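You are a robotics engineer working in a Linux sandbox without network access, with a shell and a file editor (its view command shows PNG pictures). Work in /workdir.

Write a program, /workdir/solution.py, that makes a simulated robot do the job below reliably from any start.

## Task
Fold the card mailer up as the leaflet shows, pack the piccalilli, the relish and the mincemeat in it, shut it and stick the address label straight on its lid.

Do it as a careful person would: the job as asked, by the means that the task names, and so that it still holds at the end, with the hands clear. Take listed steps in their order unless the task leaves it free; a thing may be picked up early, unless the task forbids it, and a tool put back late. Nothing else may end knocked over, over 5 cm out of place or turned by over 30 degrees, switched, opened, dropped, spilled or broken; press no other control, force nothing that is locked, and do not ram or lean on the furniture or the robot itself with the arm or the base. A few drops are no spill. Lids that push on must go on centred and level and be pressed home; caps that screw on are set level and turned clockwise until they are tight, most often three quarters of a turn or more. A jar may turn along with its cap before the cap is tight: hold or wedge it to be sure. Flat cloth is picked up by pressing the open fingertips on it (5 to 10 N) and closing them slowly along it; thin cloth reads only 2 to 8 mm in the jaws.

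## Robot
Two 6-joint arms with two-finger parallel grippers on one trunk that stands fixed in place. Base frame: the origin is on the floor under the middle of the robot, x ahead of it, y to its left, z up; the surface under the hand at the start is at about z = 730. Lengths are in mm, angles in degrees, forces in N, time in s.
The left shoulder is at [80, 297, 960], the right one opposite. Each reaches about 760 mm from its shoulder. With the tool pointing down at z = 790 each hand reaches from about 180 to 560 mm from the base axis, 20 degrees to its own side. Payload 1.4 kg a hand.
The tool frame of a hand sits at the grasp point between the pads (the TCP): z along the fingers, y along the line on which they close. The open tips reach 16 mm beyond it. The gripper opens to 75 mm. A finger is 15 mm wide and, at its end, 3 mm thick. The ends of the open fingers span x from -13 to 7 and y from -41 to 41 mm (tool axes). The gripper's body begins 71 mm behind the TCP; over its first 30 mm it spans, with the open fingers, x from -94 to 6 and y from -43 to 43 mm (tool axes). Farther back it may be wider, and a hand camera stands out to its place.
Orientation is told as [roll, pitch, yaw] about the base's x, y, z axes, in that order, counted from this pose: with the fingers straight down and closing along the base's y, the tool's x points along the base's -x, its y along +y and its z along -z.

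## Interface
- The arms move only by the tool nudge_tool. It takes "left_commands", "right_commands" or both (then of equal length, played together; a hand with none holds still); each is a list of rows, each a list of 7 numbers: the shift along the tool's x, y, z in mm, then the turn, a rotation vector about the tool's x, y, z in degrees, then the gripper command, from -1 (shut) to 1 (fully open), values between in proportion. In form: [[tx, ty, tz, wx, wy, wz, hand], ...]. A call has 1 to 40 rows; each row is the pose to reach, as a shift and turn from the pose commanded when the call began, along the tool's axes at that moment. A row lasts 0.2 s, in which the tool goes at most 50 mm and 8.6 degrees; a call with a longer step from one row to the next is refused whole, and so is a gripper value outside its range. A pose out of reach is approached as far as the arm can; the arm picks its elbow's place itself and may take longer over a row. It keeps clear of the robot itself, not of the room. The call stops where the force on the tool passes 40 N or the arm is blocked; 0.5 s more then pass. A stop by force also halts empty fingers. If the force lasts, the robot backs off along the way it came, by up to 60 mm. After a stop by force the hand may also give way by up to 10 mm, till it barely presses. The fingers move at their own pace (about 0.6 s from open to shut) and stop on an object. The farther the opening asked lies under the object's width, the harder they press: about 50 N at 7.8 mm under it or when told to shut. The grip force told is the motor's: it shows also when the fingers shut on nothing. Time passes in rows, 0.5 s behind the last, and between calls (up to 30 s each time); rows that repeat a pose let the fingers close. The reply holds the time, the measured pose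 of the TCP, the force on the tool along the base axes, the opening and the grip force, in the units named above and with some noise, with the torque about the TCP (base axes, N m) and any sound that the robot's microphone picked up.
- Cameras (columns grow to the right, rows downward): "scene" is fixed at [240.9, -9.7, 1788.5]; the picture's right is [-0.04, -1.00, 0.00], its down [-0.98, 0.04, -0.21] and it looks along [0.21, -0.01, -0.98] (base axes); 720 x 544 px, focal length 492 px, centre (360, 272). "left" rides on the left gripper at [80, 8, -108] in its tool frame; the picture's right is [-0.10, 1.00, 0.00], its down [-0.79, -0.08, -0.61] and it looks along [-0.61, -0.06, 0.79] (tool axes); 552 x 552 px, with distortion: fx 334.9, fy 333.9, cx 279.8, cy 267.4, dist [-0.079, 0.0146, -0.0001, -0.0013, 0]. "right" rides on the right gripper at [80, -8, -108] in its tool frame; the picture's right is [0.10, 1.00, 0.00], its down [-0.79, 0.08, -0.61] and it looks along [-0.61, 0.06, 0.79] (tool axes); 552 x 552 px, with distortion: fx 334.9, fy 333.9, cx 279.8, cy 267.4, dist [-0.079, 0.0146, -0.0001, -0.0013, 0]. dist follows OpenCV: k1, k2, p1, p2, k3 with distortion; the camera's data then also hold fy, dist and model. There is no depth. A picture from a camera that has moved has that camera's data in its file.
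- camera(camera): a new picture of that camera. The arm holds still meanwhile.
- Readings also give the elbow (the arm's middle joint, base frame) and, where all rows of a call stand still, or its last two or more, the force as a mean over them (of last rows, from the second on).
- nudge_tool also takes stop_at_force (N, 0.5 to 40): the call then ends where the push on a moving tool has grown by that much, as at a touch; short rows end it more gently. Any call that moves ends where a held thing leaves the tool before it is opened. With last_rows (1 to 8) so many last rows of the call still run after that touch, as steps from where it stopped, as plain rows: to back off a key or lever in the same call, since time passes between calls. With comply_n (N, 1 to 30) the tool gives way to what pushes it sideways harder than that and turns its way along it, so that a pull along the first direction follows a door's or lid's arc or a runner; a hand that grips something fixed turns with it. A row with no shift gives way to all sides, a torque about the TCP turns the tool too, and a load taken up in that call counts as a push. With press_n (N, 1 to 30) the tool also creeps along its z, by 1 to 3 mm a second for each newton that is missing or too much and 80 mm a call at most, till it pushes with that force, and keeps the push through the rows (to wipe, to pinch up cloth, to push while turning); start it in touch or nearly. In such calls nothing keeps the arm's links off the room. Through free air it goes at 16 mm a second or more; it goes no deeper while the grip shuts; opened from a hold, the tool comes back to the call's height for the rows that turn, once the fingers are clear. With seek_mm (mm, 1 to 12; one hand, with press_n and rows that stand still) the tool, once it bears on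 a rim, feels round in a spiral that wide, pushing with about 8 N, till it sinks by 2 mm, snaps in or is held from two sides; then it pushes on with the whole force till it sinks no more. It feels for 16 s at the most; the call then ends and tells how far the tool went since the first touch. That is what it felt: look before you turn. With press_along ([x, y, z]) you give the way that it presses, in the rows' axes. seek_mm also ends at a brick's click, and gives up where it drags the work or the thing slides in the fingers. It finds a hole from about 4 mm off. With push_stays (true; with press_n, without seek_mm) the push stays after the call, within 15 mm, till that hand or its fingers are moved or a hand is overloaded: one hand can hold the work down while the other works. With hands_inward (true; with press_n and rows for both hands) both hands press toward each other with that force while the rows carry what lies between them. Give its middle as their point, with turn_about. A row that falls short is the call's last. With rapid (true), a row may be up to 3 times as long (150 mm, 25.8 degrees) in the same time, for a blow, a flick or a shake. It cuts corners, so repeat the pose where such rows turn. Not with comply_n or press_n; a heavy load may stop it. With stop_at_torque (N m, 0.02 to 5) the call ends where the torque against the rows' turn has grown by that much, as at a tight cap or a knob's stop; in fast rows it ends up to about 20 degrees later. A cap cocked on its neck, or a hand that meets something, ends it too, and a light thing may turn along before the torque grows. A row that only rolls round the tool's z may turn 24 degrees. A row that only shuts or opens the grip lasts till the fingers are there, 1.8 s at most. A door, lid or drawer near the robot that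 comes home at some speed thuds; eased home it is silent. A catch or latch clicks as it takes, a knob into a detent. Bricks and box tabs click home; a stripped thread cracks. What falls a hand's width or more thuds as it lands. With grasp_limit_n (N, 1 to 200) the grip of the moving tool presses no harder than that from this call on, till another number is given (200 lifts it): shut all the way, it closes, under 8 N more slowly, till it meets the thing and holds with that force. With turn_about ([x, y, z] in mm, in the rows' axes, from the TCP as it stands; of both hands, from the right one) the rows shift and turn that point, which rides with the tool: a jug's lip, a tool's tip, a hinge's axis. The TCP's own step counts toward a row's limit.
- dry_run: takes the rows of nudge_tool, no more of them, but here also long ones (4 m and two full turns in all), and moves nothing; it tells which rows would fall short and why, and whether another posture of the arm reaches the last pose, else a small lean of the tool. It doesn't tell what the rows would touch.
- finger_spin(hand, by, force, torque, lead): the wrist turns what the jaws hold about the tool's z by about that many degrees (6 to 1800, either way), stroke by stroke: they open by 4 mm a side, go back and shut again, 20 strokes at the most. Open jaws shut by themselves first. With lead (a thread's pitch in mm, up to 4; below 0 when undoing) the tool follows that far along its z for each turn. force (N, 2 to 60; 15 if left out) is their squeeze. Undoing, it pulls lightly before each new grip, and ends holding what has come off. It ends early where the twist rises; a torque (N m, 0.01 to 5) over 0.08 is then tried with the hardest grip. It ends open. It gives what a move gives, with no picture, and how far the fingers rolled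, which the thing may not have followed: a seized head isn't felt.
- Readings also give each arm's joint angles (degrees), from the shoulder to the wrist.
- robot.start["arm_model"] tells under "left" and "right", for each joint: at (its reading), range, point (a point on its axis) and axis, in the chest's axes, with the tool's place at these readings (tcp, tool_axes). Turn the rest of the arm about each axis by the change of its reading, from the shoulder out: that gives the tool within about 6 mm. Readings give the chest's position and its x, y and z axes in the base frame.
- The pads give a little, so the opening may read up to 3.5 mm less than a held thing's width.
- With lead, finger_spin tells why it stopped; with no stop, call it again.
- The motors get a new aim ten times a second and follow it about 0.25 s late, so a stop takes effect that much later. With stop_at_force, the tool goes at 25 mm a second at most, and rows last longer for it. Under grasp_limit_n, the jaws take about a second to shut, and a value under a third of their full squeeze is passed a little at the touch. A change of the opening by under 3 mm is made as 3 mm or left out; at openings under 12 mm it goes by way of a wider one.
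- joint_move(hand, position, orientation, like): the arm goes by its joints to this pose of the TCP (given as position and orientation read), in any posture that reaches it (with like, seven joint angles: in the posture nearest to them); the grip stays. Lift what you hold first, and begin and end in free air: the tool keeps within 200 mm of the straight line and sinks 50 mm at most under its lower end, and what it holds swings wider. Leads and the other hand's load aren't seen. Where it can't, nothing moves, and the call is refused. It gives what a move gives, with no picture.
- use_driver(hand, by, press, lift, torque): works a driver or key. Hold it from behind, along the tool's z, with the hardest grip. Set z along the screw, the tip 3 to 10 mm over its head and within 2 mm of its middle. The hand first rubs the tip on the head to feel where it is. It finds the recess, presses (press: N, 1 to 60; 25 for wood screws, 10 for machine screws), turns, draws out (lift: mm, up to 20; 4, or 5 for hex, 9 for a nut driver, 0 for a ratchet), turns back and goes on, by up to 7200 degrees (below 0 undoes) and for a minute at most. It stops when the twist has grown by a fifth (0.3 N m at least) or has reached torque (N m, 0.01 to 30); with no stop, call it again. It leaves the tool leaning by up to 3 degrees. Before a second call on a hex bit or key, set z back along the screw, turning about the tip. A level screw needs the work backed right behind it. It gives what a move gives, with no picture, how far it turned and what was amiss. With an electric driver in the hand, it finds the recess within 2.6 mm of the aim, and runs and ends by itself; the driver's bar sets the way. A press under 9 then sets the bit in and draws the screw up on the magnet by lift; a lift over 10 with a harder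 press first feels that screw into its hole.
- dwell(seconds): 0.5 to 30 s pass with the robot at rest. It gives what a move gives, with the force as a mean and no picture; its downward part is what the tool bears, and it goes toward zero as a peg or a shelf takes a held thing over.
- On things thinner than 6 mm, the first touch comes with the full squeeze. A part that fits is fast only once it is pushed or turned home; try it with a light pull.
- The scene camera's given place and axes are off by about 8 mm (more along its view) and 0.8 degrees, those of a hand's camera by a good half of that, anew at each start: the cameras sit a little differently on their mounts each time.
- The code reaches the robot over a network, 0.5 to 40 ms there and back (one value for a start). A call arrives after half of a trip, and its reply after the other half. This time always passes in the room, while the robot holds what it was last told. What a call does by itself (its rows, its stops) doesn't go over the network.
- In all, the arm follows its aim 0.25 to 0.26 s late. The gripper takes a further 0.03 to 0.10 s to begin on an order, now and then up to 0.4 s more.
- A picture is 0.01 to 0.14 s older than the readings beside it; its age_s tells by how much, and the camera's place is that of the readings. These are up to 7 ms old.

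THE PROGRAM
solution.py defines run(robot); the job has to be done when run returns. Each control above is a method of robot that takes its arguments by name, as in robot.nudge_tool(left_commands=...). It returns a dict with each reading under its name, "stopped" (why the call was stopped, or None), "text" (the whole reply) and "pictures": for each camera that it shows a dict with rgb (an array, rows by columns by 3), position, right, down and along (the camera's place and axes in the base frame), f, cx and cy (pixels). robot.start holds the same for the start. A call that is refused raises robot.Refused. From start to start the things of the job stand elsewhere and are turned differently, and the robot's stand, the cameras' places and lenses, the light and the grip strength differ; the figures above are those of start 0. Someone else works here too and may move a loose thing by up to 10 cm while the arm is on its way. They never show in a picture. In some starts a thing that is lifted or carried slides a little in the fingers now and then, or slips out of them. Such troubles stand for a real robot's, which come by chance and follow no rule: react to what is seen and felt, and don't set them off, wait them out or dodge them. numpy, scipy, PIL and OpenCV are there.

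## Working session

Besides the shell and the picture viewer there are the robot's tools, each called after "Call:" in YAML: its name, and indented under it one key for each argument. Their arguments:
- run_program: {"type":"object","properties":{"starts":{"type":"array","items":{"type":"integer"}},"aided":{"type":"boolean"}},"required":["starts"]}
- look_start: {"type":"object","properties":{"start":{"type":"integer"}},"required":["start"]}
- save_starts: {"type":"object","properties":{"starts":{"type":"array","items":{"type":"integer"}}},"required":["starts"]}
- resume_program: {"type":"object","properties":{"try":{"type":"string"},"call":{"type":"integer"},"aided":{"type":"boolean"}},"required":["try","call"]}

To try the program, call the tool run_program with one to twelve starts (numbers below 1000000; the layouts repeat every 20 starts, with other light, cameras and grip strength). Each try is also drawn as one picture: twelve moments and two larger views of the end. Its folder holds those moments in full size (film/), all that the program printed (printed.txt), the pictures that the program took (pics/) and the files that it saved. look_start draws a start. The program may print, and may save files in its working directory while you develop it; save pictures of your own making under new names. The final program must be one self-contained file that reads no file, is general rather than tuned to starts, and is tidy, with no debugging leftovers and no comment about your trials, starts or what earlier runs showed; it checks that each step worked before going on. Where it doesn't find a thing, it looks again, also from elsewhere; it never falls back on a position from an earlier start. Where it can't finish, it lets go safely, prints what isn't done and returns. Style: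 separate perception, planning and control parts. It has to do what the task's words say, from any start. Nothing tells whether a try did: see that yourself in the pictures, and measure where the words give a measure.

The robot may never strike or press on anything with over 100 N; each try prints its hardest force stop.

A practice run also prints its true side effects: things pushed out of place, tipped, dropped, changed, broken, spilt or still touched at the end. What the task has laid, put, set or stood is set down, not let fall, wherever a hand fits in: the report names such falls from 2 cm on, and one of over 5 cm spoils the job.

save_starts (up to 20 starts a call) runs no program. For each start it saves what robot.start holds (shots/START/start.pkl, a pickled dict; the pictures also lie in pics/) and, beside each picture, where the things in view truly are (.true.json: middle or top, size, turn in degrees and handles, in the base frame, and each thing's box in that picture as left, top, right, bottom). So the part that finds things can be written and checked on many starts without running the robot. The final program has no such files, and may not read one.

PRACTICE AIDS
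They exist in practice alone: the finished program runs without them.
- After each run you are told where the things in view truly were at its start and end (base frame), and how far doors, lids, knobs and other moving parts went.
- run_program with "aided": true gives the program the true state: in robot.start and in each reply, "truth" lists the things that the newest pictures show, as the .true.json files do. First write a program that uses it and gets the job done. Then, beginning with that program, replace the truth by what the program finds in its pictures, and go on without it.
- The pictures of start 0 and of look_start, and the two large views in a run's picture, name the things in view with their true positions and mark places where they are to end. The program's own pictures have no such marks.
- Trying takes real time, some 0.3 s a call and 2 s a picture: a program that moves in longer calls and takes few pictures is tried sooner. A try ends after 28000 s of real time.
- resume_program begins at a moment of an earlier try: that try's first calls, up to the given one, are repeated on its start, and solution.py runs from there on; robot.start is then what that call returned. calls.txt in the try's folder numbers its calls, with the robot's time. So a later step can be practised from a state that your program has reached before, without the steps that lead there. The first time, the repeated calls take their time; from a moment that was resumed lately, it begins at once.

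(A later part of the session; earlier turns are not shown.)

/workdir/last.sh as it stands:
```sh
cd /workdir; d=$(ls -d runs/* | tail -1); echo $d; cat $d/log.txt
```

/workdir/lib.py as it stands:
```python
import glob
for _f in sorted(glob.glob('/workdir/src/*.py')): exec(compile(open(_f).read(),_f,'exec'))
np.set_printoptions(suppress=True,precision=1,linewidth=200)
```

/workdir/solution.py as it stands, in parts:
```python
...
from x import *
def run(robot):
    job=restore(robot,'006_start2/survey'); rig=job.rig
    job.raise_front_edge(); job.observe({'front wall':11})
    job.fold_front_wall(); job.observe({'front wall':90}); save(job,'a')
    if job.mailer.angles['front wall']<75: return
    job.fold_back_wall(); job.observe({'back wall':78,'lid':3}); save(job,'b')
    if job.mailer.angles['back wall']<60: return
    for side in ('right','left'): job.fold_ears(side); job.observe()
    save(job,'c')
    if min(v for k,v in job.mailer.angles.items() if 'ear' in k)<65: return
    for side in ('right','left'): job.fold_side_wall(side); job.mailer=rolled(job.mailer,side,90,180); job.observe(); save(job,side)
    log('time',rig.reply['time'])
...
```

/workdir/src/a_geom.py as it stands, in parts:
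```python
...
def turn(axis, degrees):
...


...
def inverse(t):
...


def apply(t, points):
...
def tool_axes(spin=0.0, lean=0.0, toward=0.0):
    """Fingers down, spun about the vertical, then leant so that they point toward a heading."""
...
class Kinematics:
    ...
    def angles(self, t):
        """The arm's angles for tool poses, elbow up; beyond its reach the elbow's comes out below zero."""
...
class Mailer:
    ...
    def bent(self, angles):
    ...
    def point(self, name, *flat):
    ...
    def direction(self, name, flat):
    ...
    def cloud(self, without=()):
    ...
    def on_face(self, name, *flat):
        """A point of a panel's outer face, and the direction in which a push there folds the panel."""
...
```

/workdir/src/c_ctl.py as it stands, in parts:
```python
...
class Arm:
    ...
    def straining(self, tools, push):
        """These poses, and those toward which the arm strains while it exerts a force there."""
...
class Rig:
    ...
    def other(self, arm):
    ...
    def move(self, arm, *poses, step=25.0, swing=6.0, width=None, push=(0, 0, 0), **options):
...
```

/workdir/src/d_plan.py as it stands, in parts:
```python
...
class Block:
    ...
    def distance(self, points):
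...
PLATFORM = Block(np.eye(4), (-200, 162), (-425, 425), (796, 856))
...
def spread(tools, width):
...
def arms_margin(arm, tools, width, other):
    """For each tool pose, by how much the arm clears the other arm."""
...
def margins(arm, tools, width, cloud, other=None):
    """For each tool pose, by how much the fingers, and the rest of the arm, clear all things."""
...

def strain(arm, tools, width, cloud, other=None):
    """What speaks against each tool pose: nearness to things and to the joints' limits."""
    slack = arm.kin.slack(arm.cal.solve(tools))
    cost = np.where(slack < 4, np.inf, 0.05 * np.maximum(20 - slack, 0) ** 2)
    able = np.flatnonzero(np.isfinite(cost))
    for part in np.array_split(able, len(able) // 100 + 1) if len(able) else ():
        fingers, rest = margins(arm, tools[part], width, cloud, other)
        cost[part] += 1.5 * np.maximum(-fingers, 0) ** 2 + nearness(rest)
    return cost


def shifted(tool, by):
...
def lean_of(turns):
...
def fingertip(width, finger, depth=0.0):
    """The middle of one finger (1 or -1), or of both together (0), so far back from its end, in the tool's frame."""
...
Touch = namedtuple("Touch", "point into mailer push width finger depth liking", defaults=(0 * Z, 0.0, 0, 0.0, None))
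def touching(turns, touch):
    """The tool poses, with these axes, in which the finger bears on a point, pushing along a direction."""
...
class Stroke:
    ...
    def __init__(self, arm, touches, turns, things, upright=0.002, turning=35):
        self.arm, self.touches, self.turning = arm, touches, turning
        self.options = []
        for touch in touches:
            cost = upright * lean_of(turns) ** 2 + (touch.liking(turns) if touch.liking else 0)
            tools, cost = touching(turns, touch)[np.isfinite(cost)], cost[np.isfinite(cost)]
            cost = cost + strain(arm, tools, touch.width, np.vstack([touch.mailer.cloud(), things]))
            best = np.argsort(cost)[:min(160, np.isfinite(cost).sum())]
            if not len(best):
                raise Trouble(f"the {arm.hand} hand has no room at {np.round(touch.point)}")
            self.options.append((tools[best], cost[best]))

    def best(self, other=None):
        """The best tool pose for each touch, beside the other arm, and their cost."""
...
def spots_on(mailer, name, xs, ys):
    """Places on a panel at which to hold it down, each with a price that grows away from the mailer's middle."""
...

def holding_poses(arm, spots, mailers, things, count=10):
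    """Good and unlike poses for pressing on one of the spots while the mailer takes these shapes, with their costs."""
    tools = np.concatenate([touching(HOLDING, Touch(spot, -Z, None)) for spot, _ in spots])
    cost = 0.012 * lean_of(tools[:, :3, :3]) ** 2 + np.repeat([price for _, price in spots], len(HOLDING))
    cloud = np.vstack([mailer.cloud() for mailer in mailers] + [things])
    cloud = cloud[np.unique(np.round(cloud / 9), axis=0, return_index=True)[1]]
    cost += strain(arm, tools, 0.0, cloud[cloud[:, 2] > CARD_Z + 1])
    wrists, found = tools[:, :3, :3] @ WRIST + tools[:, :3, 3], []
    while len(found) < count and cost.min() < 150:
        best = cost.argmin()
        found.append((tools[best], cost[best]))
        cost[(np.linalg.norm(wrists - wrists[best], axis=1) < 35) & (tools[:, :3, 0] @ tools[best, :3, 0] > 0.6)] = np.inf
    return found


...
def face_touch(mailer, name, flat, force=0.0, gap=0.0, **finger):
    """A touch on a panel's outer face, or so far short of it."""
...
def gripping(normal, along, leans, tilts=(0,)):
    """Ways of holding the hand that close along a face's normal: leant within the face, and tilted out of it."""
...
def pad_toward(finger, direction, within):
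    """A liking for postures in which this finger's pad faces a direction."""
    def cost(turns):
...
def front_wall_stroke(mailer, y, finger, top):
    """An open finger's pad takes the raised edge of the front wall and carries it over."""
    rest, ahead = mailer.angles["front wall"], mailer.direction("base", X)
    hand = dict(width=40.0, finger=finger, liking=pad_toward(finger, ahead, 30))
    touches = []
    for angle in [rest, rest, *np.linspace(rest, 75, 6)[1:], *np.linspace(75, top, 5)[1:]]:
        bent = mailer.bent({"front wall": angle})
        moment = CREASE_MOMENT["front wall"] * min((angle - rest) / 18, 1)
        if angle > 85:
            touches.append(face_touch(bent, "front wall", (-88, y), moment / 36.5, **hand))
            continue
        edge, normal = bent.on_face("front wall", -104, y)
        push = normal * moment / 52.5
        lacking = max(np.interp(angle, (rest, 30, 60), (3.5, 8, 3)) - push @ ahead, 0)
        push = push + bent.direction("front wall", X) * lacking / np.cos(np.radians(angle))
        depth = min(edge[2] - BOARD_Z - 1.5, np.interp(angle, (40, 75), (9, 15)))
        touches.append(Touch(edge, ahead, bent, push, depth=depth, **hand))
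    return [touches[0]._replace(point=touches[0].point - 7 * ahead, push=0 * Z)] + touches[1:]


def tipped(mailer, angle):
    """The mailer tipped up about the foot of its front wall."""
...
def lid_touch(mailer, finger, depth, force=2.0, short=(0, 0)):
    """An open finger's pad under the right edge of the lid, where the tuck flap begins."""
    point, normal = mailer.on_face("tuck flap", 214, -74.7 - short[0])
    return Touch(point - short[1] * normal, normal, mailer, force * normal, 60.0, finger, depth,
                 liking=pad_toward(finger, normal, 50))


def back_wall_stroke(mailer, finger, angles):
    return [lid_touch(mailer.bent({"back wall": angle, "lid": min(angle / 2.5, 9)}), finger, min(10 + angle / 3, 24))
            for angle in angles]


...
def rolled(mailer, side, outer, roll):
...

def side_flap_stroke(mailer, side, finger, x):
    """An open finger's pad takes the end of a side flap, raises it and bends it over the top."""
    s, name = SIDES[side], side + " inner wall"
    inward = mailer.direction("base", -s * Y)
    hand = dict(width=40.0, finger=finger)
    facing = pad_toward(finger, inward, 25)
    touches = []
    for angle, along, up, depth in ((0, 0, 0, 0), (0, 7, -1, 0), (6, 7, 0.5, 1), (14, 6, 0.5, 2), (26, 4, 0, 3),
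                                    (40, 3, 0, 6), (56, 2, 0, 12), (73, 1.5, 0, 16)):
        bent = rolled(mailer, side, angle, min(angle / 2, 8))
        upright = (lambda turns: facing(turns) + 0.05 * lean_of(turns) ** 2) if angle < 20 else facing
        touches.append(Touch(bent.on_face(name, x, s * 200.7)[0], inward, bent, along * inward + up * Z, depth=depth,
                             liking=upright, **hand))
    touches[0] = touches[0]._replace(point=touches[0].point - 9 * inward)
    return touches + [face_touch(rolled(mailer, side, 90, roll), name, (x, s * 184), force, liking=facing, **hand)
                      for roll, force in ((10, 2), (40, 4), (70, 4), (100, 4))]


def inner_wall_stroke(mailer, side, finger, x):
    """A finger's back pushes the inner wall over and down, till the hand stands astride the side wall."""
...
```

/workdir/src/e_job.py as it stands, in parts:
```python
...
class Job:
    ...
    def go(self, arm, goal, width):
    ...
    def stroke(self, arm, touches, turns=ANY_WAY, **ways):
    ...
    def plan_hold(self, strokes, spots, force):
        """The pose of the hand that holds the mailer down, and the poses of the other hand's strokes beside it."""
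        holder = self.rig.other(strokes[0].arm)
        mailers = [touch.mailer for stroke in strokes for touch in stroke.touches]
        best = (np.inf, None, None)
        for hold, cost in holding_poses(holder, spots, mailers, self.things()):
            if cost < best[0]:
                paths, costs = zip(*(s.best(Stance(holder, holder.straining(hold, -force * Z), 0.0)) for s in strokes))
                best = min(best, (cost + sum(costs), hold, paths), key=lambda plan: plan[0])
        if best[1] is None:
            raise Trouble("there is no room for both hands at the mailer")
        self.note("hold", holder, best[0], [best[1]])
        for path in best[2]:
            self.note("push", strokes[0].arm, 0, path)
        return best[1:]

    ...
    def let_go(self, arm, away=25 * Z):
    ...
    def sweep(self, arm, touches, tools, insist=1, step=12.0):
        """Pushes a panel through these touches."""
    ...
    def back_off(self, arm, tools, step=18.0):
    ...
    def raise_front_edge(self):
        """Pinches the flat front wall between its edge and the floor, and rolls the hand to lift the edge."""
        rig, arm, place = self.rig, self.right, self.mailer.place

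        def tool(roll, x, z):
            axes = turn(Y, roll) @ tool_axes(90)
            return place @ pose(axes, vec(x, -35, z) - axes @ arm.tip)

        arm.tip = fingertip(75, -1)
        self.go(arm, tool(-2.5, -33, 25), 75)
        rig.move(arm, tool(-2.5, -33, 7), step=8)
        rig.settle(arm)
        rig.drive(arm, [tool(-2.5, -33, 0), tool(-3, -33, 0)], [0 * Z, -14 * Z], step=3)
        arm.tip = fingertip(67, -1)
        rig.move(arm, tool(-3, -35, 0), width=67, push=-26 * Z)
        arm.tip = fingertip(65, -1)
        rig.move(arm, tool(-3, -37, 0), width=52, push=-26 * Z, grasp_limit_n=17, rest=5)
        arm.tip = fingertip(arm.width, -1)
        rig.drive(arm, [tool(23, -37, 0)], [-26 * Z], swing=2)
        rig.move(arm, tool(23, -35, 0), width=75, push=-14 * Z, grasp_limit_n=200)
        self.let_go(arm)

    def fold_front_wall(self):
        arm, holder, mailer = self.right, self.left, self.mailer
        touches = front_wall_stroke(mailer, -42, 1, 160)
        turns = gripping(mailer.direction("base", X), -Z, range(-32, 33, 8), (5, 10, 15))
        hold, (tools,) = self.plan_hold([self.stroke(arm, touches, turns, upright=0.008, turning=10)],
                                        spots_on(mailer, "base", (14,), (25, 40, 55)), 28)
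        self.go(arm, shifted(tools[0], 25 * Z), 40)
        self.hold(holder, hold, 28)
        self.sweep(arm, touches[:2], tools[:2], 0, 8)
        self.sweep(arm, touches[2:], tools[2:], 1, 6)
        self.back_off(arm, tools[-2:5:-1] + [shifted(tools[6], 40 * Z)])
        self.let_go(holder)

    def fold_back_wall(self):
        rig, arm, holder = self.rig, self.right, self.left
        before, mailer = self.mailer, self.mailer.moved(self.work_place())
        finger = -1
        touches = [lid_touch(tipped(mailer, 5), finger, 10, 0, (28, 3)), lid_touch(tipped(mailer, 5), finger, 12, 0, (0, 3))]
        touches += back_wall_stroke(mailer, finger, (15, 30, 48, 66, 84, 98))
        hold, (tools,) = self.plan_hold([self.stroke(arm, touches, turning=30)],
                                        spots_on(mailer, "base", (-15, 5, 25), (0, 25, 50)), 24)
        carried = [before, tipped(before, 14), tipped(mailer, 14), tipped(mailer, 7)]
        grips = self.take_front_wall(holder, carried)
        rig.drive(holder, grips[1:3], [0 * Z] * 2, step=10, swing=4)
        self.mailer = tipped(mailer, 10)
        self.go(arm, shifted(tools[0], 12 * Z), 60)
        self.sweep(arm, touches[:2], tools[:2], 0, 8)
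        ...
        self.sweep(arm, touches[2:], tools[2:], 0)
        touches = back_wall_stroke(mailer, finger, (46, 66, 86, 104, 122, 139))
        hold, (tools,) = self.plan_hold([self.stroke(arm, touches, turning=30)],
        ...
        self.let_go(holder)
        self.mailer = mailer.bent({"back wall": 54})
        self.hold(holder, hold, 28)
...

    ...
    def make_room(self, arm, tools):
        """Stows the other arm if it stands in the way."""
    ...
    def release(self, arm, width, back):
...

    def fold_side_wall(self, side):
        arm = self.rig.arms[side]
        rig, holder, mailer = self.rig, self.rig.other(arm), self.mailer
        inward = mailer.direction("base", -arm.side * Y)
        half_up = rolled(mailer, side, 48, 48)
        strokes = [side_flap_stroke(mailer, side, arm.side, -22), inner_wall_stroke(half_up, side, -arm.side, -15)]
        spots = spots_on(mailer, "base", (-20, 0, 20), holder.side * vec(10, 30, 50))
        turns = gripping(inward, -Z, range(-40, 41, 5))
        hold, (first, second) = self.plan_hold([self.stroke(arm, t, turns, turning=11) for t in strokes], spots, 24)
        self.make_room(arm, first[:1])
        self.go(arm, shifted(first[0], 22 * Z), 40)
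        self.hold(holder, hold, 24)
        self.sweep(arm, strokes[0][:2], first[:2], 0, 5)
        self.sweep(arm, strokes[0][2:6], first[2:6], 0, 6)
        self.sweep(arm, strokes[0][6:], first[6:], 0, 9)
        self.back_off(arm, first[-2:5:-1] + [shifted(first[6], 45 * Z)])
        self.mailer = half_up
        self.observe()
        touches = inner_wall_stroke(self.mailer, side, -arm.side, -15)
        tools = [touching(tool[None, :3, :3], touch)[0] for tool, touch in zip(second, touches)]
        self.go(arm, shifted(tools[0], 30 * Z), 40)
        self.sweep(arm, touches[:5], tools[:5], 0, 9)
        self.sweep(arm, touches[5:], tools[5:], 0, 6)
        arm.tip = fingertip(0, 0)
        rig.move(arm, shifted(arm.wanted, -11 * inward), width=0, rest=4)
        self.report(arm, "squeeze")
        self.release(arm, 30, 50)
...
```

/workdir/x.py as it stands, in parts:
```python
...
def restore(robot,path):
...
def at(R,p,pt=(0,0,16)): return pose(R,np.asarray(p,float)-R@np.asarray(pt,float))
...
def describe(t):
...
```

```bash
cd /workdir && cat > t.py <<'E'
from x import *
job=restore(None,'006_start2/survey'); M=job.mailer.bent({'front wall':11}); L,R=job.left,job.right
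R.tip=fingertip(40,1)
for y,hy,lp,hs in((-45,60,12,(0,22,-90)),(-42,55,16,(0,20,-90)),(-42,55,16,(30,20,-120)),(-42,40,16,(30,30,-120)),(-42,55,24,(30,20,-120)),(-42,40,24,(60,30,-120)),(-42,55,8,(30,30,-120))):
    T=front_wall_stroke(M,y,1,160); hold=at(tool_axes(*hs),M.point('base',15,hy,0)); H=L.straining(hold,-25*Z)
    out=[]
    for t in T:
        tool=touching((turn(Y,-5)@tool_axes(90,lp,90))[None],t); S=R.straining(tool,t.push)
        out.append([arms_margin(R,s,40.,Stance(L,h[None],0.))[0] for s in S for h in H])
    print(y,hy,lp,hs,np.array(out).min(0),np.array(out).argmin(0))
E
python t.py
```

```text
-45 60 12 (0, 22, -90) [16.3 39.3 15.4 36.6] [10 10 10  7]
-42 55 16 (0, 20, -90) [14.9 40.4 14.1 30.4] [10 10 10  7]
-42 55 16 (30, 20, -120) [-12.2  25.2 -16.9  26.5] [9 1 2 0]
-42 40 16 (30, 30, -120) [ -8.6  35.1 -11.2  35.5] [ 5  1  2 10]
-42 55 24 (30, 20, -120) [ 2.3 41.2 -3.6 42.2] [6 1 2 0]
-42 40 24 (60, 30, -120) [-13.8  47.9 -10.7  32.4] [10  1  9  2]
-42 55 8 (30, 30, -120) [ -7.6  26.7 -15.   24.9] [ 6  1  2 10]
```

```bash
cd /workdir && python - <<'E'
s=open('src/d_plan.py').read()
s=s.replace('''        best = cost.argmin()
        found''','''        best = (cost - 0.03 * len(found) * arm.side * wrists[:, 1]).argmin()
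        found''').replace("things, count=10)","things, count=14)")
open('src/d_plan.py','w').write(s)
E
time python solution.py
```

```text
   hold l 22 0/30/-90
   push r 0 90/5/180 89/9/122
SAVED a workdir 77
   hold l 68 -90/40/-60
   push r 0 -20/45/60 0/45/80 -0/58/80 20/58/80 40/45/80 60/30/100 80/15/100 80/15/60
   grip l 0 -90/0/0 -90/14/-0 -90/7/-0
   hold l 17 60/20/-90
   push r 0 40/30/100 60/30/100 80/15/80 80/15/40 80/30/20 100/15/60
SAVED b workdir 98
   hold l 21 -0/20/-30
   push r 0 -60/15/-40 -60/15/-20 -60/15/0 -60/15/20 -60/15/40 -60/15/60 -60/15/80
   push r 0 -40/30/100 -40/30/120 -60/30/100 -60/30/60 -60/30/40 -60/45/60
   PLATFORM gap left 2
   hold r 20 0/20/30
   push l 0 60/15/0 60/15/-20 60/15/-40 60/15/-60 60/15/-80
   push l 0 40/30/-100 40/30/-120 60/30/-100 60/30/-60 60/30/-40 60/45/-60
   PLATFORM gap right 1
SAVED c workdir 122
   hold l 43 60/20/-30
   push r 0 -0/0/0 -0/5/-0 -0/10/-0 -0/5/-0
   push r 0 -0/5/-0 -0/10/-0 -0/15/-0 -0/10/-0 -0/15/-0
SAVED right workdir 136Traceback (most recent call last):
  File "/workdir/solution.py", line 15, in <module>
    if __name__=='__main__': run(None)
                             ~~~^^^^^^
  File "/workdir/solution.py", line 13, in run
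    for side in ('right','left'): job.fold_side_wall(side); job.mailer=rolled(job.mailer,side,90,180); job.observe(); save(job,side)
                                  ~~~~~~~~~~~~~~~~~~^^^^^^
  File "/workdir/src/e_job.py", line 210, in fold_side_wall
    hold, (first, second) = self.plan_hold([self.stroke(arm, t, turns, turning=11) for t in strokes], spots, 24)
                            ~~~~~~~~~~~~~~^^^^^^^^^^^^^^^^^^^^^^^^^^^^^^^^^^^^^^^^^^^^^^^^^^^^^^^^^^^^^^^^^^^^^^
  File "/workdir/src/e_job.py", line 62, in plan_hold
    raise Trouble("there is no room for both hands at the mailer")
lib.Trouble: there is no room for both hands at the mailer

real	0m15.329s
user	0m14.287s
sys	0m1.151s
```

```bash
cd /workdir && cat > t.py <<'E'
from x import *
job=restore(None,'/tmp/fake_right.pkl'); mailer=job.mailer; side='left'; arm=job.left; holder=job.right
inward = mailer.direction("base", -arm.side * Y); half_up = rolled(mailer, side, 48, 48)
strokes = [side_flap_stroke(mailer, side, arm.side, -22), inner_wall_stroke(half_up, side, -arm.side, -15)]
spots = spots_on(mailer, "base", (-20, 0, 20), holder.side * vec(10, 30, 50)); turns = gripping(inward, -Z, range(-40, 41, 5))
S=[job.stroke(arm, t, turns, turning=11) for t in strokes]
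for hold,cost in holding_poses(holder,spots,[t.mailer for s in strokes for t in s],job.things()):
    st=Stance(holder,holder.straining(hold,-24*Z),0.)
    print(describe(hold),apply(inverse(mailer.place)@hold,16*Z).round(),round(cost),[s.best(st)[1].round() for s in S],[round(max(np.minimum(*[arms_margin(arm,p,40.,st) for p in arm.straining(o[0],t.push)]))) for s in S for o,t in zip(s.options,s.touches)][-12:])
E
python t.py
```

```text
-60/10/30 [-20. -10.   1.] 4 [np.float64(inf), np.float64(inf)] [15, -16, -22, -33, -40, 72, 61, 20, 2, -7, -16, -15]
0/20/30 [-20. -10.   3.] 6 [np.float64(inf), np.float64(inf)] [-4, -23, -36, -42, -44, 64, 54, 14, -12, -17, -16, -13]
90/20/60 [ -0. -30.   3.] 6 [np.float64(inf), np.float64(inf)] [-4, -23, -36, -42, -44, 63, 54, 13, -13, -18, -21, -21]
0/20/30 [-20. -50.   3.] 11 [np.float64(inf), np.float64(9.0)] [39, 10, -4, -18, -28, 108, 98, 57, 29, 21, 22, 21]
120/30/90 [-20. -30.   4.] 14 [np.float64(inf), np.float64(17.0)] [33, 1, -12, -20, -23, 98, 86, 52, 17, 7, -2, 2]
-0/20/-30 [-20. -30.   3.] 14 [np.float64(inf), np.float64(inf)] [-35, -45, -52, -48, -48, 12, 2, -27, -44, -44, -48, -54]
60/40/60 [  0. -10.   5.] 28 [np.float64(inf), np.float64(inf)] [23, -7, -19, -20, -23, 89, 77, 42, 7, -3, -11, -7]
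90/40/90 [  0. -30.   5.] 43 [np.float64(inf), np.float64(1.0)] [63, 29, 6, -3, -16, 120, 110, 74, 41, 30, 25, 25]
90/10/0 [-20. -50.   1.] 23 [np.float64(inf), np.float64(inf)] [-40, -45, -43, -48, -44, 21, 10, -26, -38, -44, -42, -52]
120/30/60 [  0. -10.   3.] 34 [np.float64(inf), np.float64(inf)] [7, -24, -37, -34, -31, 79, 68, 24, -3, -8, -15, -15]
-60/30/-30 [ -0. -30.   4.] 30 [np.float64(inf), np.float64(inf)] [-32, -40, -43, -44, -45, 37, 26, -14, -38, -38, -34, -39]
90/10/0 [ 20. -50.   1.] 38 [np.float64(inf), np.float64(inf)] [-19, -39, -54, -54, -54, 29, 21, -3, -34, -41, -41, -37]
-60/20/30 [  0. -30.   1.] 71 [np.float64(inf), np.float64(22.0)] [30, 15, 4, -2, -14, 96, 84, 37, 16, 10, 4, -2]
-60/20/-60 [-20. -10.   3.] 50 [np.float64(inf), np.float64(inf)] [-41, -56, -59, -54, -58, 6, -3, -31, -49, -42, -45, -55]
```

```bash
cd /workdir && python - <<'E'
s=open('src/d_plan.py').read()
a=s.index('def side_flap_stroke(')
s=s[:a]+'''def flap_end_touch(mailer, side, x, angle, along, up, depth, short=0.0, **hand):
    """A finger that bears inward on the end of a side flap."""
    bent, inward = rolled(mailer, side, angle, min(angle / 2, 8)), mailer.direction("base", -SIDES[side] * Y)
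    edge, _ = bent.on_face(side + " inner wall", x, SIDES[side] * 200.7)
    return Touch(edge - short * inward, inward, bent, along * inward + up * Z, 40.0, depth=depth, **hand)


def side_flap_stroke(mailer, side, x):
    """The outer finger's pad takes the end of a flat side flap and raises it."""
    facing = pad_toward(SIDES[side], mailer.direction("base", -SIDES[side] * Y), 8)

    def upright(turns):
        return facing(turns) + 0.05 * lean_of(turns) ** 2

    steps = ((0, 0, 0, 0, 9), (0, 7, -1, 0), (6, 7, 0.5, 1), (14, 6, 0.5, 2), (26, 4, 0, 3), (40, 3, 0, 6),
             (56, 2, 0, 12), (73, 1.5, 0, 16), (89, 1.5, 0, 16))
    return [flap_end_touch(mailer, side, x, *step, finger=SIDES[side], liking=upright if step[0] < 20 else facing)
            for step in steps]


def inner_wall_stroke(mailer, side, x):
    """The inner finger's back pushes the flap up, over and down, till the hand stands astride the side wall."""
    s, rest = SIDES[side], mailer.angles[side + " outer wall"]
    hand = dict(finger=-s, liking=pad_toward(-s, mailer.direction("base", s * Y), 8))
    touches = [flap_end_touch(mailer, side, x, *step, **hand)
               for step in ((rest, 0, 0, 16, 20), (rest, 0, 0, 16, 2), (70, 1, 0, 22, 3), (90, 1.5, 0, 28, 4))]
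    touches += [face_touch(rolled(mailer, side, 90, roll), side + " inner wall", (x, s * 182), force, width=40.0, **hand)
                for roll, force in ((36, 3.5), (64, 4), (92, 4))]
    for z in (40, 24):
        bent = rolled(mailer, side, 90, 90 + math.degrees(math.atan2(59 - z, 31)))
        touches.append(Touch(mailer.point("base", x, s * 54.5, z), 0 * Z, bent, -4 * Z, 40.0, **hand))
    return touches
'''
open('src/d_plan.py','w').write(s)
s=open('src/e_job.py').read()
a=s.index('    def fold_side_wall(')
s=s[:a]+'''    def fold_side_wall(self, side):
        arm = self.rig.arms[side]
        rig, holder, mailer = self.rig, self.rig.other(arm), self.mailer
        inward = mailer.direction("base", -arm.side * Y)
        half_up = rolled(mailer, side, 47, 4)
        raising, rolling = side_flap_stroke(mailer, side, -22), inner_wall_stroke(half_up, side, -20)
        spots = spots_on(mailer, "base", (-20, 0, 20), holder.side * vec(10, 30, 50))
        turns = gripping(inward, -Z, range(-40, 41, 5))
        hold, (first, second) = self.plan_hold([self.stroke(arm, t, turns, turning=11) for t in (raising, rolling)], spots, 24)
        self.make_room(arm, first[:1])
        self.go(arm, shifted(first[0], 22 * Z), 40)
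        self.hold(holder, hold, 24)
        self.sweep(arm, raising[:2], first[:2], 0, 5)
        self.sweep(arm, raising[2:5], first[2:5], 0, 6)
        self.sweep(arm, raising[5:], first[5:], 0, 12)
        self.back_off(arm, first[-2:5:-1] + [shifted(first[6], 30 * Z), shifted(second[0], 35 * Z)])
        self.mailer = half_up
        self.sweep(arm, rolling[:4], second[:4], 0, 12)
        self.sweep(arm, rolling[4:7], second[4:7], 0, 7)
        self.sweep(arm, rolling[7:], second[7:], 0, 6)
        arm.tip = fingertip(0, 0)
        rig.move(arm, shifted(arm.wanted, -11 * inward), width=0, rest=4)
        self.report(arm, "squeeze")
        self.release(arm, 30, 50)
        self.let_go(holder)
'''
open('src/e_job.py','w').write(s)
E
time python solution.py | tail -12
```

```text
   hold l 24 -120/30/-90
   push r 0 -0/0/0 -0/5/-0 -0/10/-0
   push r 0 -0/5/-0 -0/10/-0 -0/15/-0
SAVED right workdir 136
   hold r 29 0/20/30
   push l 0 -0/0/0 -0/5/-0 -0/10/-0
   push l 0 -0/5/-0 -0/10/-0 -0/20/-0 -0/30/-0
   PLATFORM gap right -14
   PLATFORM gap left 0
   PLATFORM gap right -9
SAVED left workdir 150
time 257.8
real	0m14.094s
user	0m13.166s
sys	0m1.097s
```

```bash
cd /workdir && python - <<'E'
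s=open('src/d_plan.py').read()
s=s.replace('''    return Touch(point - short[1] * normal, normal, mailer, force * normal, 60.0, finger, depth,
                 liking=pad_toward(finger, normal, 50))
''','''    facing, across = pad_toward(finger, normal, 50), mailer.direction("base", Y)
    return Touch(point - short[1] * normal, normal, mailer, force * normal, 60.0, finger, depth,
                 lambda turns: np.where(turns[:, :, 2] @ across > 0.58, facing(turns), np.inf))
''').replace("min(10 + angle / 3, 24))","min(10 + angle / 3, 28))")
s=s.replace("def strain(arm, tools, width, cloud, other=None):","def strain(arm, tools, width, cloud, push=0 * Z):")
s=s.replace('''        fingers, rest = margins(arm, tools[part], width, cloud, other)
''','''        fingers, rest = margins(arm, tools[part], width, cloud)
        rest = np.minimum(rest, PLATFORM.distance(spread(arm.straining(tools[part], push)[1], width)).min(1) - 12)
''')
s=s.replace("np.vstack([touch.mailer.cloud(), things]))","np.vstack([touch.mailer.cloud(), things]), touch.push)")
s=s.replace("def holding_poses(arm, spots, mailers, things, count","def holding_poses(arm, spots, force, mailers, things, count").replace("CARD_Z + 1])","CARD_Z + 1], -force * Z)")
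open('src/d_plan.py','w').write(s)
s=open('src/e_job.py').read()
s=s.replace("holding_poses(holder, spots, mailers","holding_poses(holder, spots, force, mailers").replace("(15, 30, 48, 66, 84, 98)","(15, 30, 48, 66, 86)").replace("(46, 66, 86, 104, 122, 139)","(38, 62, 84, 104, 122, 137)").replace('"back wall": 54','"back wall": 45')
s=s.replace("        mailers = [touch.mailer","        holder.tip = fingertip(0, 0)\n        mailers = [touch.mailer")
open('src/e_job.py','w').write(s)
E
time python solution.py
```

```text
   hold l 22 0/30/-90
   push r 0 90/5/180 89/9/122
SAVED a workdir 77
   hold l 42 -90/30/-60
   push r 0 -20/45/60 0/45/80 -0/58/80 20/58/80 40/45/80 60/45/80 80/45/80
   grip l 0 -90/0/0 -90/14/-0 -90/7/-0
   hold l 38 60/20/-90
   push r 0 20/45/80 40/45/80 60/45/80 80/45/80 100/45/80 120/45/100
SAVED b workdir 98
   hold l 24 -120/20/-90
   push r 0 -60/0/0 -60/15/0 -60/15/60 -60/15/80 -60/30/80
   push r 0 -40/30/100 -40/30/120 -60/30/100 -60/30/60 -60/45/60 -40/58/60
   hold r 23 120/20/90
   push l 0 60/0/0 60/15/-20 60/15/-40 60/15/-60 60/30/-80
   push l 0 40/30/-100 40/30/-120 60/30/-100 60/30/-60 60/45/-60 40/58/-60
SAVED c workdir 122
   hold l 24 -120/30/-90
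   push r 0 -0/0/0 -0/5/-0 -0/10/-0
   push r 0 -0/5/-0 -0/10/-0 -0/15/-0
SAVED right workdir 136
   hold r 39 120/30/90
   push l 0 -0/0/0 -0/5/-0 -0/10/-0
   push l 0 -0/5/-0 -0/10/-0 -0/15/-0 -0/25/-0 -0/15/-0 -0/10/-0
SAVED left workdir 150
time 272.4
real	0m15.029s
user	0m13.928s
sys	0m1.178s
```

Call:
resume_program:
  try: "006_start2"
  call: 62
  aided: true

```text
start 2: the program ran to its end; ended at 212 s after 22 calls; force stops 0; side effects: none; picture: runs/031_start2/film.png
truly, at the start (base frame, mm): card mailer middle [347.0, -30.0, 740.0], turned -90.0 degrees; piccalilli middle [340.0, 287.0, 758.0], turned 177.0 degrees; card mailer inside top [351.0, -30.0, 742.0], turned -90.0 degrees; relish middle [282.0, 208.0, 758.0], turned -91.0 degrees; mincemeat middle [600.0, 274.0, 758.0], turned -96.0 degrees; address label middle [461.0, -365.0, 814.0], turned -90.0 degrees; card mailer left inner wall middle [348.0, 147.0, 740.0], turned to -0.0 degrees (shut 90.0, open 0.0); card mailer right outer wall middle [346.0, -147.0, 740.0], turned to 0.0 degrees (shut 90.0, open 0.0); card mailer right front ear middle [270.0, -139.0, 740.0], turned to -0.0 degrees (shut 90.0, open 0.0); card mailer front wall middle [269.0, -29.0, 740.0], turned to 0.0 degrees (shut 90.0, open 0.0); card mailer right wall top middle [346.0, -177.0, 740.0], turned to -0.0 degrees (shut 90.0, open 0.0); card mailer left wall top middle [348.0, 118.0, 740.0], turned to -0.0 degrees (shut 90.0, open 0.0); card mailer right inner wall middle [346.0, -206.0, 740.0], turned to -0.0 degrees (shut 90.0, open 0.0); card mailer right back ear middle [423.0, -140.0, 740.0], turned to 0.0 degrees (shut 90.0, open 0.0); card mailer left outer wall middle [347.0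, 88.0, 740.0], turned to 0.0 degrees (shut 90.0, open 0.0); card mailer back wall middle [425.0, -30.0, 740.0], turned to -0.0 degrees (shut 90.0, open 0.0)
truly, at the end (base frame, mm): card mailer middle [346.0, -30.0, 740.0], turned -90.0 degrees; piccalilli middle [340.0, 287.0, 758.0], turned 177.0 degrees; card mailer inside top [350.0, -30.0, 742.0], turned -90.0 degrees; relish middle [282.0, 208.0, 758.0], turned -91.0 degrees; mincemeat middle [600.0, 274.0, 758.0], turned -96.0 degrees; address label middle [461.0, -365.0, 814.0], turned -90.0 degrees; card mailer left outer wall middle [347.0, 88.0, 741.0], turned to 0.1 degrees (shut 90.0, open 0.0); card mailer left back ear middle [423.0, 80.0, 741.0], turned to 0.0 degrees (shut 90.0, open 0.0); parcel project board middle [414.0, -30.0, 734.0], turned -90.0 degrees; card mailer back wall middle [424.0, -30.0, 740.0], turned to 0.0 degrees (shut 90.0, open 0.0); card mailer left wall top middle [347.0, 118.0, 741.0], turned to -0.0 degrees (shut 90.0, open 0.0); card mailer front wall middle [269.0, -29.0, 744.0], turned to 8.1 degrees (shut 90.0, open 0.0); card mailer right front ear middle [269.0, -139.0, 744.0], turned to 0.0 degrees (shut 90.0, open 0.0); card mailer left front ear middle [270.0, 81.0, 744.0], turned to 0.1 degrees (shut 90.0, open 0.0); card mailer right outer wall middle [345.0, -147.0, 741.0], turned to 0.0 degrees (shut 90.0, open 0.0); card mailer left inner wall middle [347.0, 147.0, 741.0], turned to -0.0 degrees (shut 90.0, open 0.0)
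truly, parts that move: card mailer left inner wall turns from 90 (shut) to 0 (open) degrees: -0 at the start, -0 to -0 on the way, -0 at the end; card mailer right outer wall turns from 90 (shut) to 0 (open) degrees: 0 at the start, 0 to 0 on the way, 0 at the end; card mailer right front ear turns from 90 (shut) to 0 (open) degrees: -0 at the start, -0 to -0 on the way, 0 at the end; card mailer front wall turns from 90 (shut) to 0 (open) degrees: 0 at the start, 0 to 30.9 on the way, 8.1 at the end; card mailer right wall top turns from 90 (shut) to 0 (open) degrees: -0 at the start, -0 to -0 on the way, -0 at the end; card mailer left wall top turns from 90 (shut) to 0 (open) degrees: -0 at the start, -0 to -0 on the way, -0 at the end; card mailer right inner wall turns from 90 (shut) to 0 (open) degrees: -0 at the start, -0 to -0 on the way, -0 at the end; card mailer right back ear turns from 90 (shut) to 0 (open) degrees: 0 at the start, 0 to 0 on the way, 0 at the end
```

```bash
sh /workdir/last.sh
```

```text
runs/031_start2
observe -0.6 M[346, -30, 740] y-90 t0 fw=10
   hold l 22 0/30/-90
   push r 0 89/5/179 89/9/121
sweep t=200 r [-108.  -44.   13.] miss [-3. -2.  7.] felt [ 4.  0. -4.] w40 M[346, -30, 740] y-90 t0 fw=6
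sweep t=206 r [-17. -46.   8.] miss [ 1. -4. -5.] felt [-1. -0.  2.] w40 M[346, -30, 740] y-90 t0 fw=8
observe -0.6 M[346, -30, 740] y-90 t0 fw=8
SAVED a 031_start2 84
```

```bash
cd /workdir && python - <<'E'
s=open('src/d_plan.py').read()
s=s.replace("touches[0].point - 7 * ahead, push=0 * Z)","touches[0].point - 13 * ahead, push=-2.5 * Z)").replace("((0, 0, 0, 0, 9),","((0, 0, -2.5, 0, 11),")
open('src/d_plan.py','w').write(s)
s=open('src/e_job.py').read()
s=s.replace('''        self.sweep(arm, touches[:2], tools[:2], 0, 8)
        self.sweep(arm, touches[2:], tools[2:], 1, 6)''','''        self.sweep(arm, touches[:1], tools[:1], 0, 8)
        self.sweep(arm, touches[1:2], tools[1:2], 0, 6)
        self.sweep(arm, touches[2:], tools[2:], 1, 6)''')
s=s.replace('''        self.sweep(arm, raising[:2], first[:2], 0, 5)
''','''        self.sweep(arm, raising[:1], first[:1], 0, 8)
        self.sweep(arm, raising[1:2], first[1:2], 0, 5)
''').replace("tool(23, -37, 0)","tool(26, -37, 0)").replace("tool(23, -35, 0)","tool(26, -35, 0)")
open('src/e_job.py','w').write(s)
E
sed -i "s/job.observe({'front wall':11})/job.observe({'front wall':11}); save(job,'p')/" solution.py
```

```text
(no output)
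```

Call:
resume_program:
  try: "006_start2"
  call: 62
  aided: true

```text
start 2: the program ran to its end; ended at 213 s after 23 calls; force stops 0; side effects: none; picture: runs/032_start2/film.png
truly, at the start (base frame, mm): card mailer middle [347.0, -30.0, 740.0], turned -90.0 degrees; piccalilli middle [340.0, 287.0, 758.0], turned 177.0 degrees; card mailer inside top [351.0, -30.0, 742.0], turned -90.0 degrees; relish middle [282.0, 208.0, 758.0], turned -91.0 degrees; mincemeat middle [600.0, 274.0, 758.0], turned -96.0 degrees; address label middle [461.0, -365.0, 814.0], turned -90.0 degrees; card mailer left inner wall middle [348.0, 147.0, 740.0], turned to -0.0 degrees (shut 90.0, open 0.0); card mailer right outer wall middle [346.0, -147.0, 740.0], turned to 0.0 degrees (shut 90.0, open 0.0); card mailer right front ear middle [270.0, -139.0, 740.0], turned to -0.0 degrees (shut 90.0, open 0.0); card mailer front wall middle [269.0, -29.0, 740.0], turned to 0.0 degrees (shut 90.0, open 0.0); card mailer right wall top middle [346.0, -177.0, 740.0], turned to -0.0 degrees (shut 90.0, open 0.0); card mailer left wall top middle [348.0, 118.0, 740.0], turned to -0.0 degrees (shut 90.0, open 0.0); card mailer right inner wall middle [346.0, -206.0, 740.0], turned to -0.0 degrees (shut 90.0, open 0.0); card mailer right back ear middle [423.0, -140.0, 740.0], turned to 0.0 degrees (shut 90.0, open 0.0); card mailer left outer wall middle [347.0, 88.0, 740.0], turned to 0.0 degrees (shut 90.0, open 0.0); card mailer back wall middle [425.0, -30.0, 740.0], turned to -0.0 degrees (shut 90.0, open 0.0)
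truly, at the end (base frame, mm): card mailer middle [346.0, -30.0, 740.0], turned -90.0 degrees; piccalilli middle [340.0, 287.0, 758.0], turned 177.0 degrees; card mailer inside top [350.0, -30.0, 742.0], turned -90.0 degrees; relish middle [282.0, 208.0, 758.0], turned -91.0 degrees; mincemeat middle [600.0, 274.0, 758.0], turned -96.0 degrees; address label middle [461.0, -365.0, 814.0], turned -90.0 degrees; card mailer left outer wall middle [347.0, 88.0, 741.0], turned to 0.1 degrees (shut 90.0, open 0.0); card mailer left back ear middle [424.0, 80.0, 741.0], turned to 0.0 degrees (shut 90.0, open 0.0); parcel project board middle [414.0, -30.0, 734.0], turned -90.0 degrees; card mailer back wall middle [424.0, -30.0, 740.0], turned to 0.0 degrees (shut 90.0, open 0.0); card mailer left wall top middle [347.0, 118.0, 741.0], turned to -0.0 degrees (shut 90.0, open 0.0); card mailer front wall middle [269.0, -29.0, 744.0], turned to 7.9 degrees (shut 90.0, open 0.0); card mailer left front ear middle [271.0, 81.0, 744.0], turned to 0.1 degrees (shut 90.0, open 0.0); card mailer right front ear middle [269.0, -139.0, 744.0], turned to 0.1 degrees (shut 90.0, open 0.0); card mailer right outer wall middle [346.0, -147.0, 741.0], turned to 0.0 degrees (shut 90.0, open 0.0); card mailer left inner wall middle [347.0, 147.0, 741.0], turned to -0.0 degrees (shut 90.0, open 0.0)
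truly, parts that move: card mailer left inner wall turns from 90 (shut) to 0 (open) degrees: -0 at the start, -0 to -0 on the way, -0 at the end; card mailer right outer wall turns from 90 (shut) to 0 (open) degrees: 0 at the start, 0 to 0.1 on the way, 0 at the end; card mailer right front ear turns from 90 (shut) to 0 (open) degrees: -0 at the start, -0 to 0.1 on the way, 0.1 at the end; card mailer front wall turns from 90 (shut) to 0 (open) degrees: 0 at the start, 0 to 34.9 on the way, 7.9 at the end; card mailer right wall top turns from 90 (shut) to 0 (open) degrees: -0 at the start, -0 to -0 on the way, -0 at the end; card mailer left wall top turns from 90 (shut) to 0 (open) degrees: -0 at the start, -0 to -0 on the way, -0 at the end; card mailer right inner wall turns from 90 (shut) to 0 (open) degrees: -0 at the start, -0 to -0 on the way, -0 at the end; card mailer right back ear turns from 90 (shut) to 0 (open) degrees: 0 at the start, 0 to 0 on the way, 0 at the end
```

```bash
sh /workdir/last.sh
```

```text
runs/032_start2
observe -0.6 M[346, -30, 740] y-90 t0 fw=12
SAVED p 032_start2 75
   hold l 20 0/30/-90
   push r 0 89/5/179 89/9/121
sweep t=200 r [-119.  -43.   13.] miss [-1. -1.  5.] felt [-0.  0. -5.] w40 M[346, -30, 740] y-90 t0 
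sweep t=201 r [-92. -41.  12.] miss [13.  1.  4.] felt [ 2.  1. -4.] w40 M[346, -30, 740] y-90 t0 fw=5
sweep t=207 r [-12. -45.  12.] miss [ 6. -3. -2.] felt [-2. -0.  0.] w40 M[346, -30, 740] y-90 t0 fw=8
observe -0.6 M[346, -30, 740] y-90 t0 fw=8
SAVED a 032_start2 85
```

```bash
cd /workdir && python - <<'E'
s=open('src/d_plan.py').read()
s=s.replace("hand = dict(width=40.0, finger=finger, liking=pad_toward(finger, ahead, 30))","hand = dict(width=70.0, finger=finger, liking=pad_toward(finger, ahead, 30))")
s=s.replace('''pad_toward(SIDES[side], mailer.direction("base", -SIDES[side] * Y), 8)

''','''pad_toward(SIDES[side], mailer.direction("base", -SIDES[side] * Y), 12)

''')
open('src/d_plan.py','w').write(s)
s=open('src/e_job.py').read()
s=s.replace("(5, 10, 15))","(-5, -9))").replace("self.go(arm, shifted(tools[0], 25 * Z), 40)","self.go(arm, shifted(tools[0], 25 * Z), 70)")
s=s.replace('''        turns = gripping(inward, -Z, range(-40, 41, 5))
        hold, (first, second) = self.plan_hold([self.stroke(arm, t, turns, turning=11) for t in (raising, rolling)], spots, 24)
''','''        strokes = [self.stroke(arm, touches, gripping(inward, -Z, range(-40, 41, 5), (tilt,)), turning=11)
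                   for touches, tilt in ((raising, -8), (rolling, 0))]
        hold, (first, second) = self.plan_hold(strokes, spots, 24)
''')
open('src/e_job.py','w').write(s)
E
sed -i "s#006_start2/survey#032_start2/p#; /raise_front_edge/d" solution.py; python solution.py | grep -v "^   push"
```

```text
   hold l 17 -0/30/-120
SAVED a workdir 83
   hold l 43 -90/20/-60
   grip l 0 -91/0/0 -91/14/-1 -91/7/-1
   hold l 37 60/20/-90
SAVED b workdir 104
   hold l 24 -120/20/-90
   hold r 22 60/20/30
   ARMS left -10 126
SAVED c workdir 127
   hold l 24 -120/30/-90
SAVED right workdir 142
   hold r 30 90/30/90
SAVED left workdir 157
time 244.8
```

Call:
resume_program:
  try: "032_start2"
  call: 75
  aided: true

```text
start 2: the program ran to its end; ended at 286 s after 33 calls; force stops 0; side effects: none; picture: runs/033_start2/film.png
truly, at the start (base frame, mm): card mailer middle [347.0, -30.0, 740.0], turned -90.0 degrees; piccalilli middle [340.0, 287.0, 758.0], turned 177.0 degrees; card mailer inside top [351.0, -30.0, 742.0], turned -90.0 degrees; relish middle [282.0, 208.0, 758.0], turned -91.0 degrees; mincemeat middle [600.0, 274.0, 758.0], turned -96.0 degrees; address label middle [461.0, -365.0, 814.0], turned -90.0 degrees; card mailer left inner wall middle [348.0, 147.0, 740.0], turned to -0.0 degrees (shut 90.0, open 0.0); card mailer right outer wall middle [346.0, -147.0, 740.0], turned to 0.0 degrees (shut 90.0, open 0.0); card mailer right front ear middle [270.0, -139.0, 740.0], turned to -0.0 degrees (shut 90.0, open 0.0); card mailer front wall middle [269.0, -29.0, 740.0], turned to 0.0 degrees (shut 90.0, open 0.0); card mailer right wall top middle [346.0, -177.0, 740.0], turned to -0.0 degrees (shut 90.0, open 0.0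); card mailer left wall top middle [348.0, 118.0, 740.0], turned to -0.0 degrees (shut 90.0, open 0.0); card mailer right inner wall middle [346.0, -206.0, 740.0], turned to -0.0 degrees (shut 90.0, open 0.0); card mailer right back ear middle [423.0, -140.0, 740.0], turned to 0.0 degrees (shut 90.0, open 0.0); card mailer left outer wall middle [347.0, 88.0, 740.0], turned to 0.0 degrees (shut 90.0, open 0.0); card mailer back wall middle [425.0, -30.0, 740.0], turned to -0.0 degrees (shut 90.0, open 0.0)
truly, at the end (base frame, mm): card mailer middle [350.0, -31.0, 741.0], turned -91.0 degrees; piccalilli middle [340.0, 287.0, 758.0], turned 177.0 degrees; card mailer inside top [354.0, -31.0, 742.0], turned -91.0 degrees; relish middle [282.0, 208.0, 758.0], turned -91.0 degrees; mincemeat middle [600.0, 274.0, 758.0], turned -96.0 degrees; address label middle [461.0, -365.0, 814.0], turned -90.0 degrees; card mailer left wall top middle [351.0, 116.0, 741.0], turned to 0.2 degrees (shut 90.0, open 0.0); card mailer left outer wall middle [351.0, 86.0, 741.0], turned to -0.0 degrees (shut 90.0, open 0.0); card mailer left inner wall middle [351.0, 145.0, 741.0], turned to 0.0 degrees (shut 90.0, open 0.0); card mailer left front ear middle [284.0, 77.0, 763.0], turned to -26.0 degrees (shut 90.0, open 0.0); card mailer left back ear middle [427.0, 78.0, 741.0], turned to 0.1 degrees (shut 90.0, open 0.0); card mailer front wall middle [292.0, -31.0, 766.0], turned to 76.1 degrees (shut 90.0, open 0.0); parcel project board middle [414.0, -30.0, 734.0], turned -90.0 degrees; card mailer left lid wing middle [506.0, 66.0, 741.0], turned to 0.0 degrees (shut 90.0, open 0.0); card mailer back wall middle [428.0, -32.0, 741.0], turned to 0.2 degrees (shut 90.0, open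 0.0); card mailer right back ear middle [425.0, -142.0, 741.0], turned to 0.0 degrees (shut 90.0, open 0.0)
truly, parts that move: card mailer left inner wall turns from 90 (shut) to 0 (open) degrees: -0 at the start, -0 to -0 on the way, 0 at the end; card mailer right outer wall turns from 90 (shut) to 0 (open) degrees: 0 at the start, 0 to 0.1 on the way, 0 at the end; card mailer right front ear turns from 90 (shut) to 0 (open) degrees: -0 at the start, -48.1 to 0.1 on the way, -26.2 at the end; card mailer front wall turns from 90 (shut) to 0 (open) degrees: 0 at the start, 0 to 153.1 on the way, 76.1 at the end; card mailer right wall top turns from 90 (shut) to 0 (open) degrees: -0 at the start, -0 to -0 on the way, -0 at the end; card mailer left wall top turns from 90 (shut) to 0 (open) degrees: -0 at the start, -0 to 0.3 on the way, 0.2 at the end; card mailer right inner wall turns from 90 (shut) to 0 (open) degrees: -0 at the start, -0 to -0 on the way, -0 at the end; card mailer right back ear turns from 90 (shut) to 0 (open) degrees: 0 at the start, 0 to 0 on the way, 0 at the end
```

```bash
sh /workdir/last.sh
```

```text
runs/033_start2
   hold l 17 -0/30/-120
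   push r 0 90/9/58 89/5/-1 90/9/58 90/12/41
sweep t=200 r [-122.  -46.    7.] miss [-4. -4. -1.] felt [ 0.  0. -2.] w70 M[346, -30, 740] y-90 t0 fw=12
sweep t=202 r [-108.  -43.    9.] miss [-3. -1.  1.] felt [ 4. -0. -1.] w70 M[346, -30, 740] y-90 t0 fw=12
sweep t=208 r [-16. -41.  22.] miss [3. 1. 8.] felt [  4.   1. -18.] w70 M[346, -30, 740] y-90 t0 fw=153 lfe=-48 rfe=-48
observe -0.6 M[346, -30, 740] y-90 t0 fw=82 lfe=-33 rfe=-33
SAVED a 033_start2 85
   hold l 39 -120/20/-60
   push r 0 -20/58/60 0/58/60 20/58/60 40/45/80 60/45/80 80/45/80
   grip l 0 -91/8/-1 -91/22/-1 -91/15/-1
sweep t=238 r [215. -74. -26.] miss [1. 0. 5.] felt [ 1.  0. -0.] w60 M[346, -31, 743] y-91 t1 fw=68 rfe=-30
sweep t=252 r [ 48. -76. 143.] miss [-15.  -1. -10.] felt [0. 0. 0.] w60 M[349, -31, 740] y-91 t0 fw=76 rfe=-27
   hold l 37 60/20/-90
   push r 0 20/45/80 40/45/80 60/45/80 80/45/80 100/45/80 120/45/100
sweep t=279 r [-77. -76.  98.] miss [-2. -1. -2.] felt [ 1.  2. -1.] w60 M[349, -31, 740] y-91 t0 fw=76 rfe=-26
observe -0.6 M[350, -31, 741] y-91 t0 fw=76 lfe=-26
SAVED b 033_start2 108
```

```bash
cd /workdir && python - <<'E'
s=open('src/e_job.py').read()
s=s.replace("tipped(before, 14), tipped(mailer, 14), tipped(mailer, 7)]","tipped(before, 25), tipped(mailer, 25), tipped(mailer, 12)]").replace("front_wall_stroke(mailer, -42, 1, 160)","front_wall_stroke(mailer, -42, 1, 136)")
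open('src/e_job.py','w').write(s)
E
sed -i "s/<75: return/<65: return/; s/'front wall':90/'front wall':76/" solution.py; python solution.py | grep -v "^   push"
```

```text
   hold l 16 -0/30/-120
SAVED a workdir 84
   hold l 39 -120/20/-60
   grip l 55 -91/14/-1 -91/39/-1 -91/26/-1
   PLATFORM gap left 3
   hold l 37 60/20/-90
SAVED b workdir 105
   hold l 24 -90/10/-60
   hold r 28 120/20/60
SAVED c workdir 127
   hold l 26 -60/30/-60
SAVED right workdir 142
   hold r 35 90/30/60
SAVED left workdir 157
time 246.0
```

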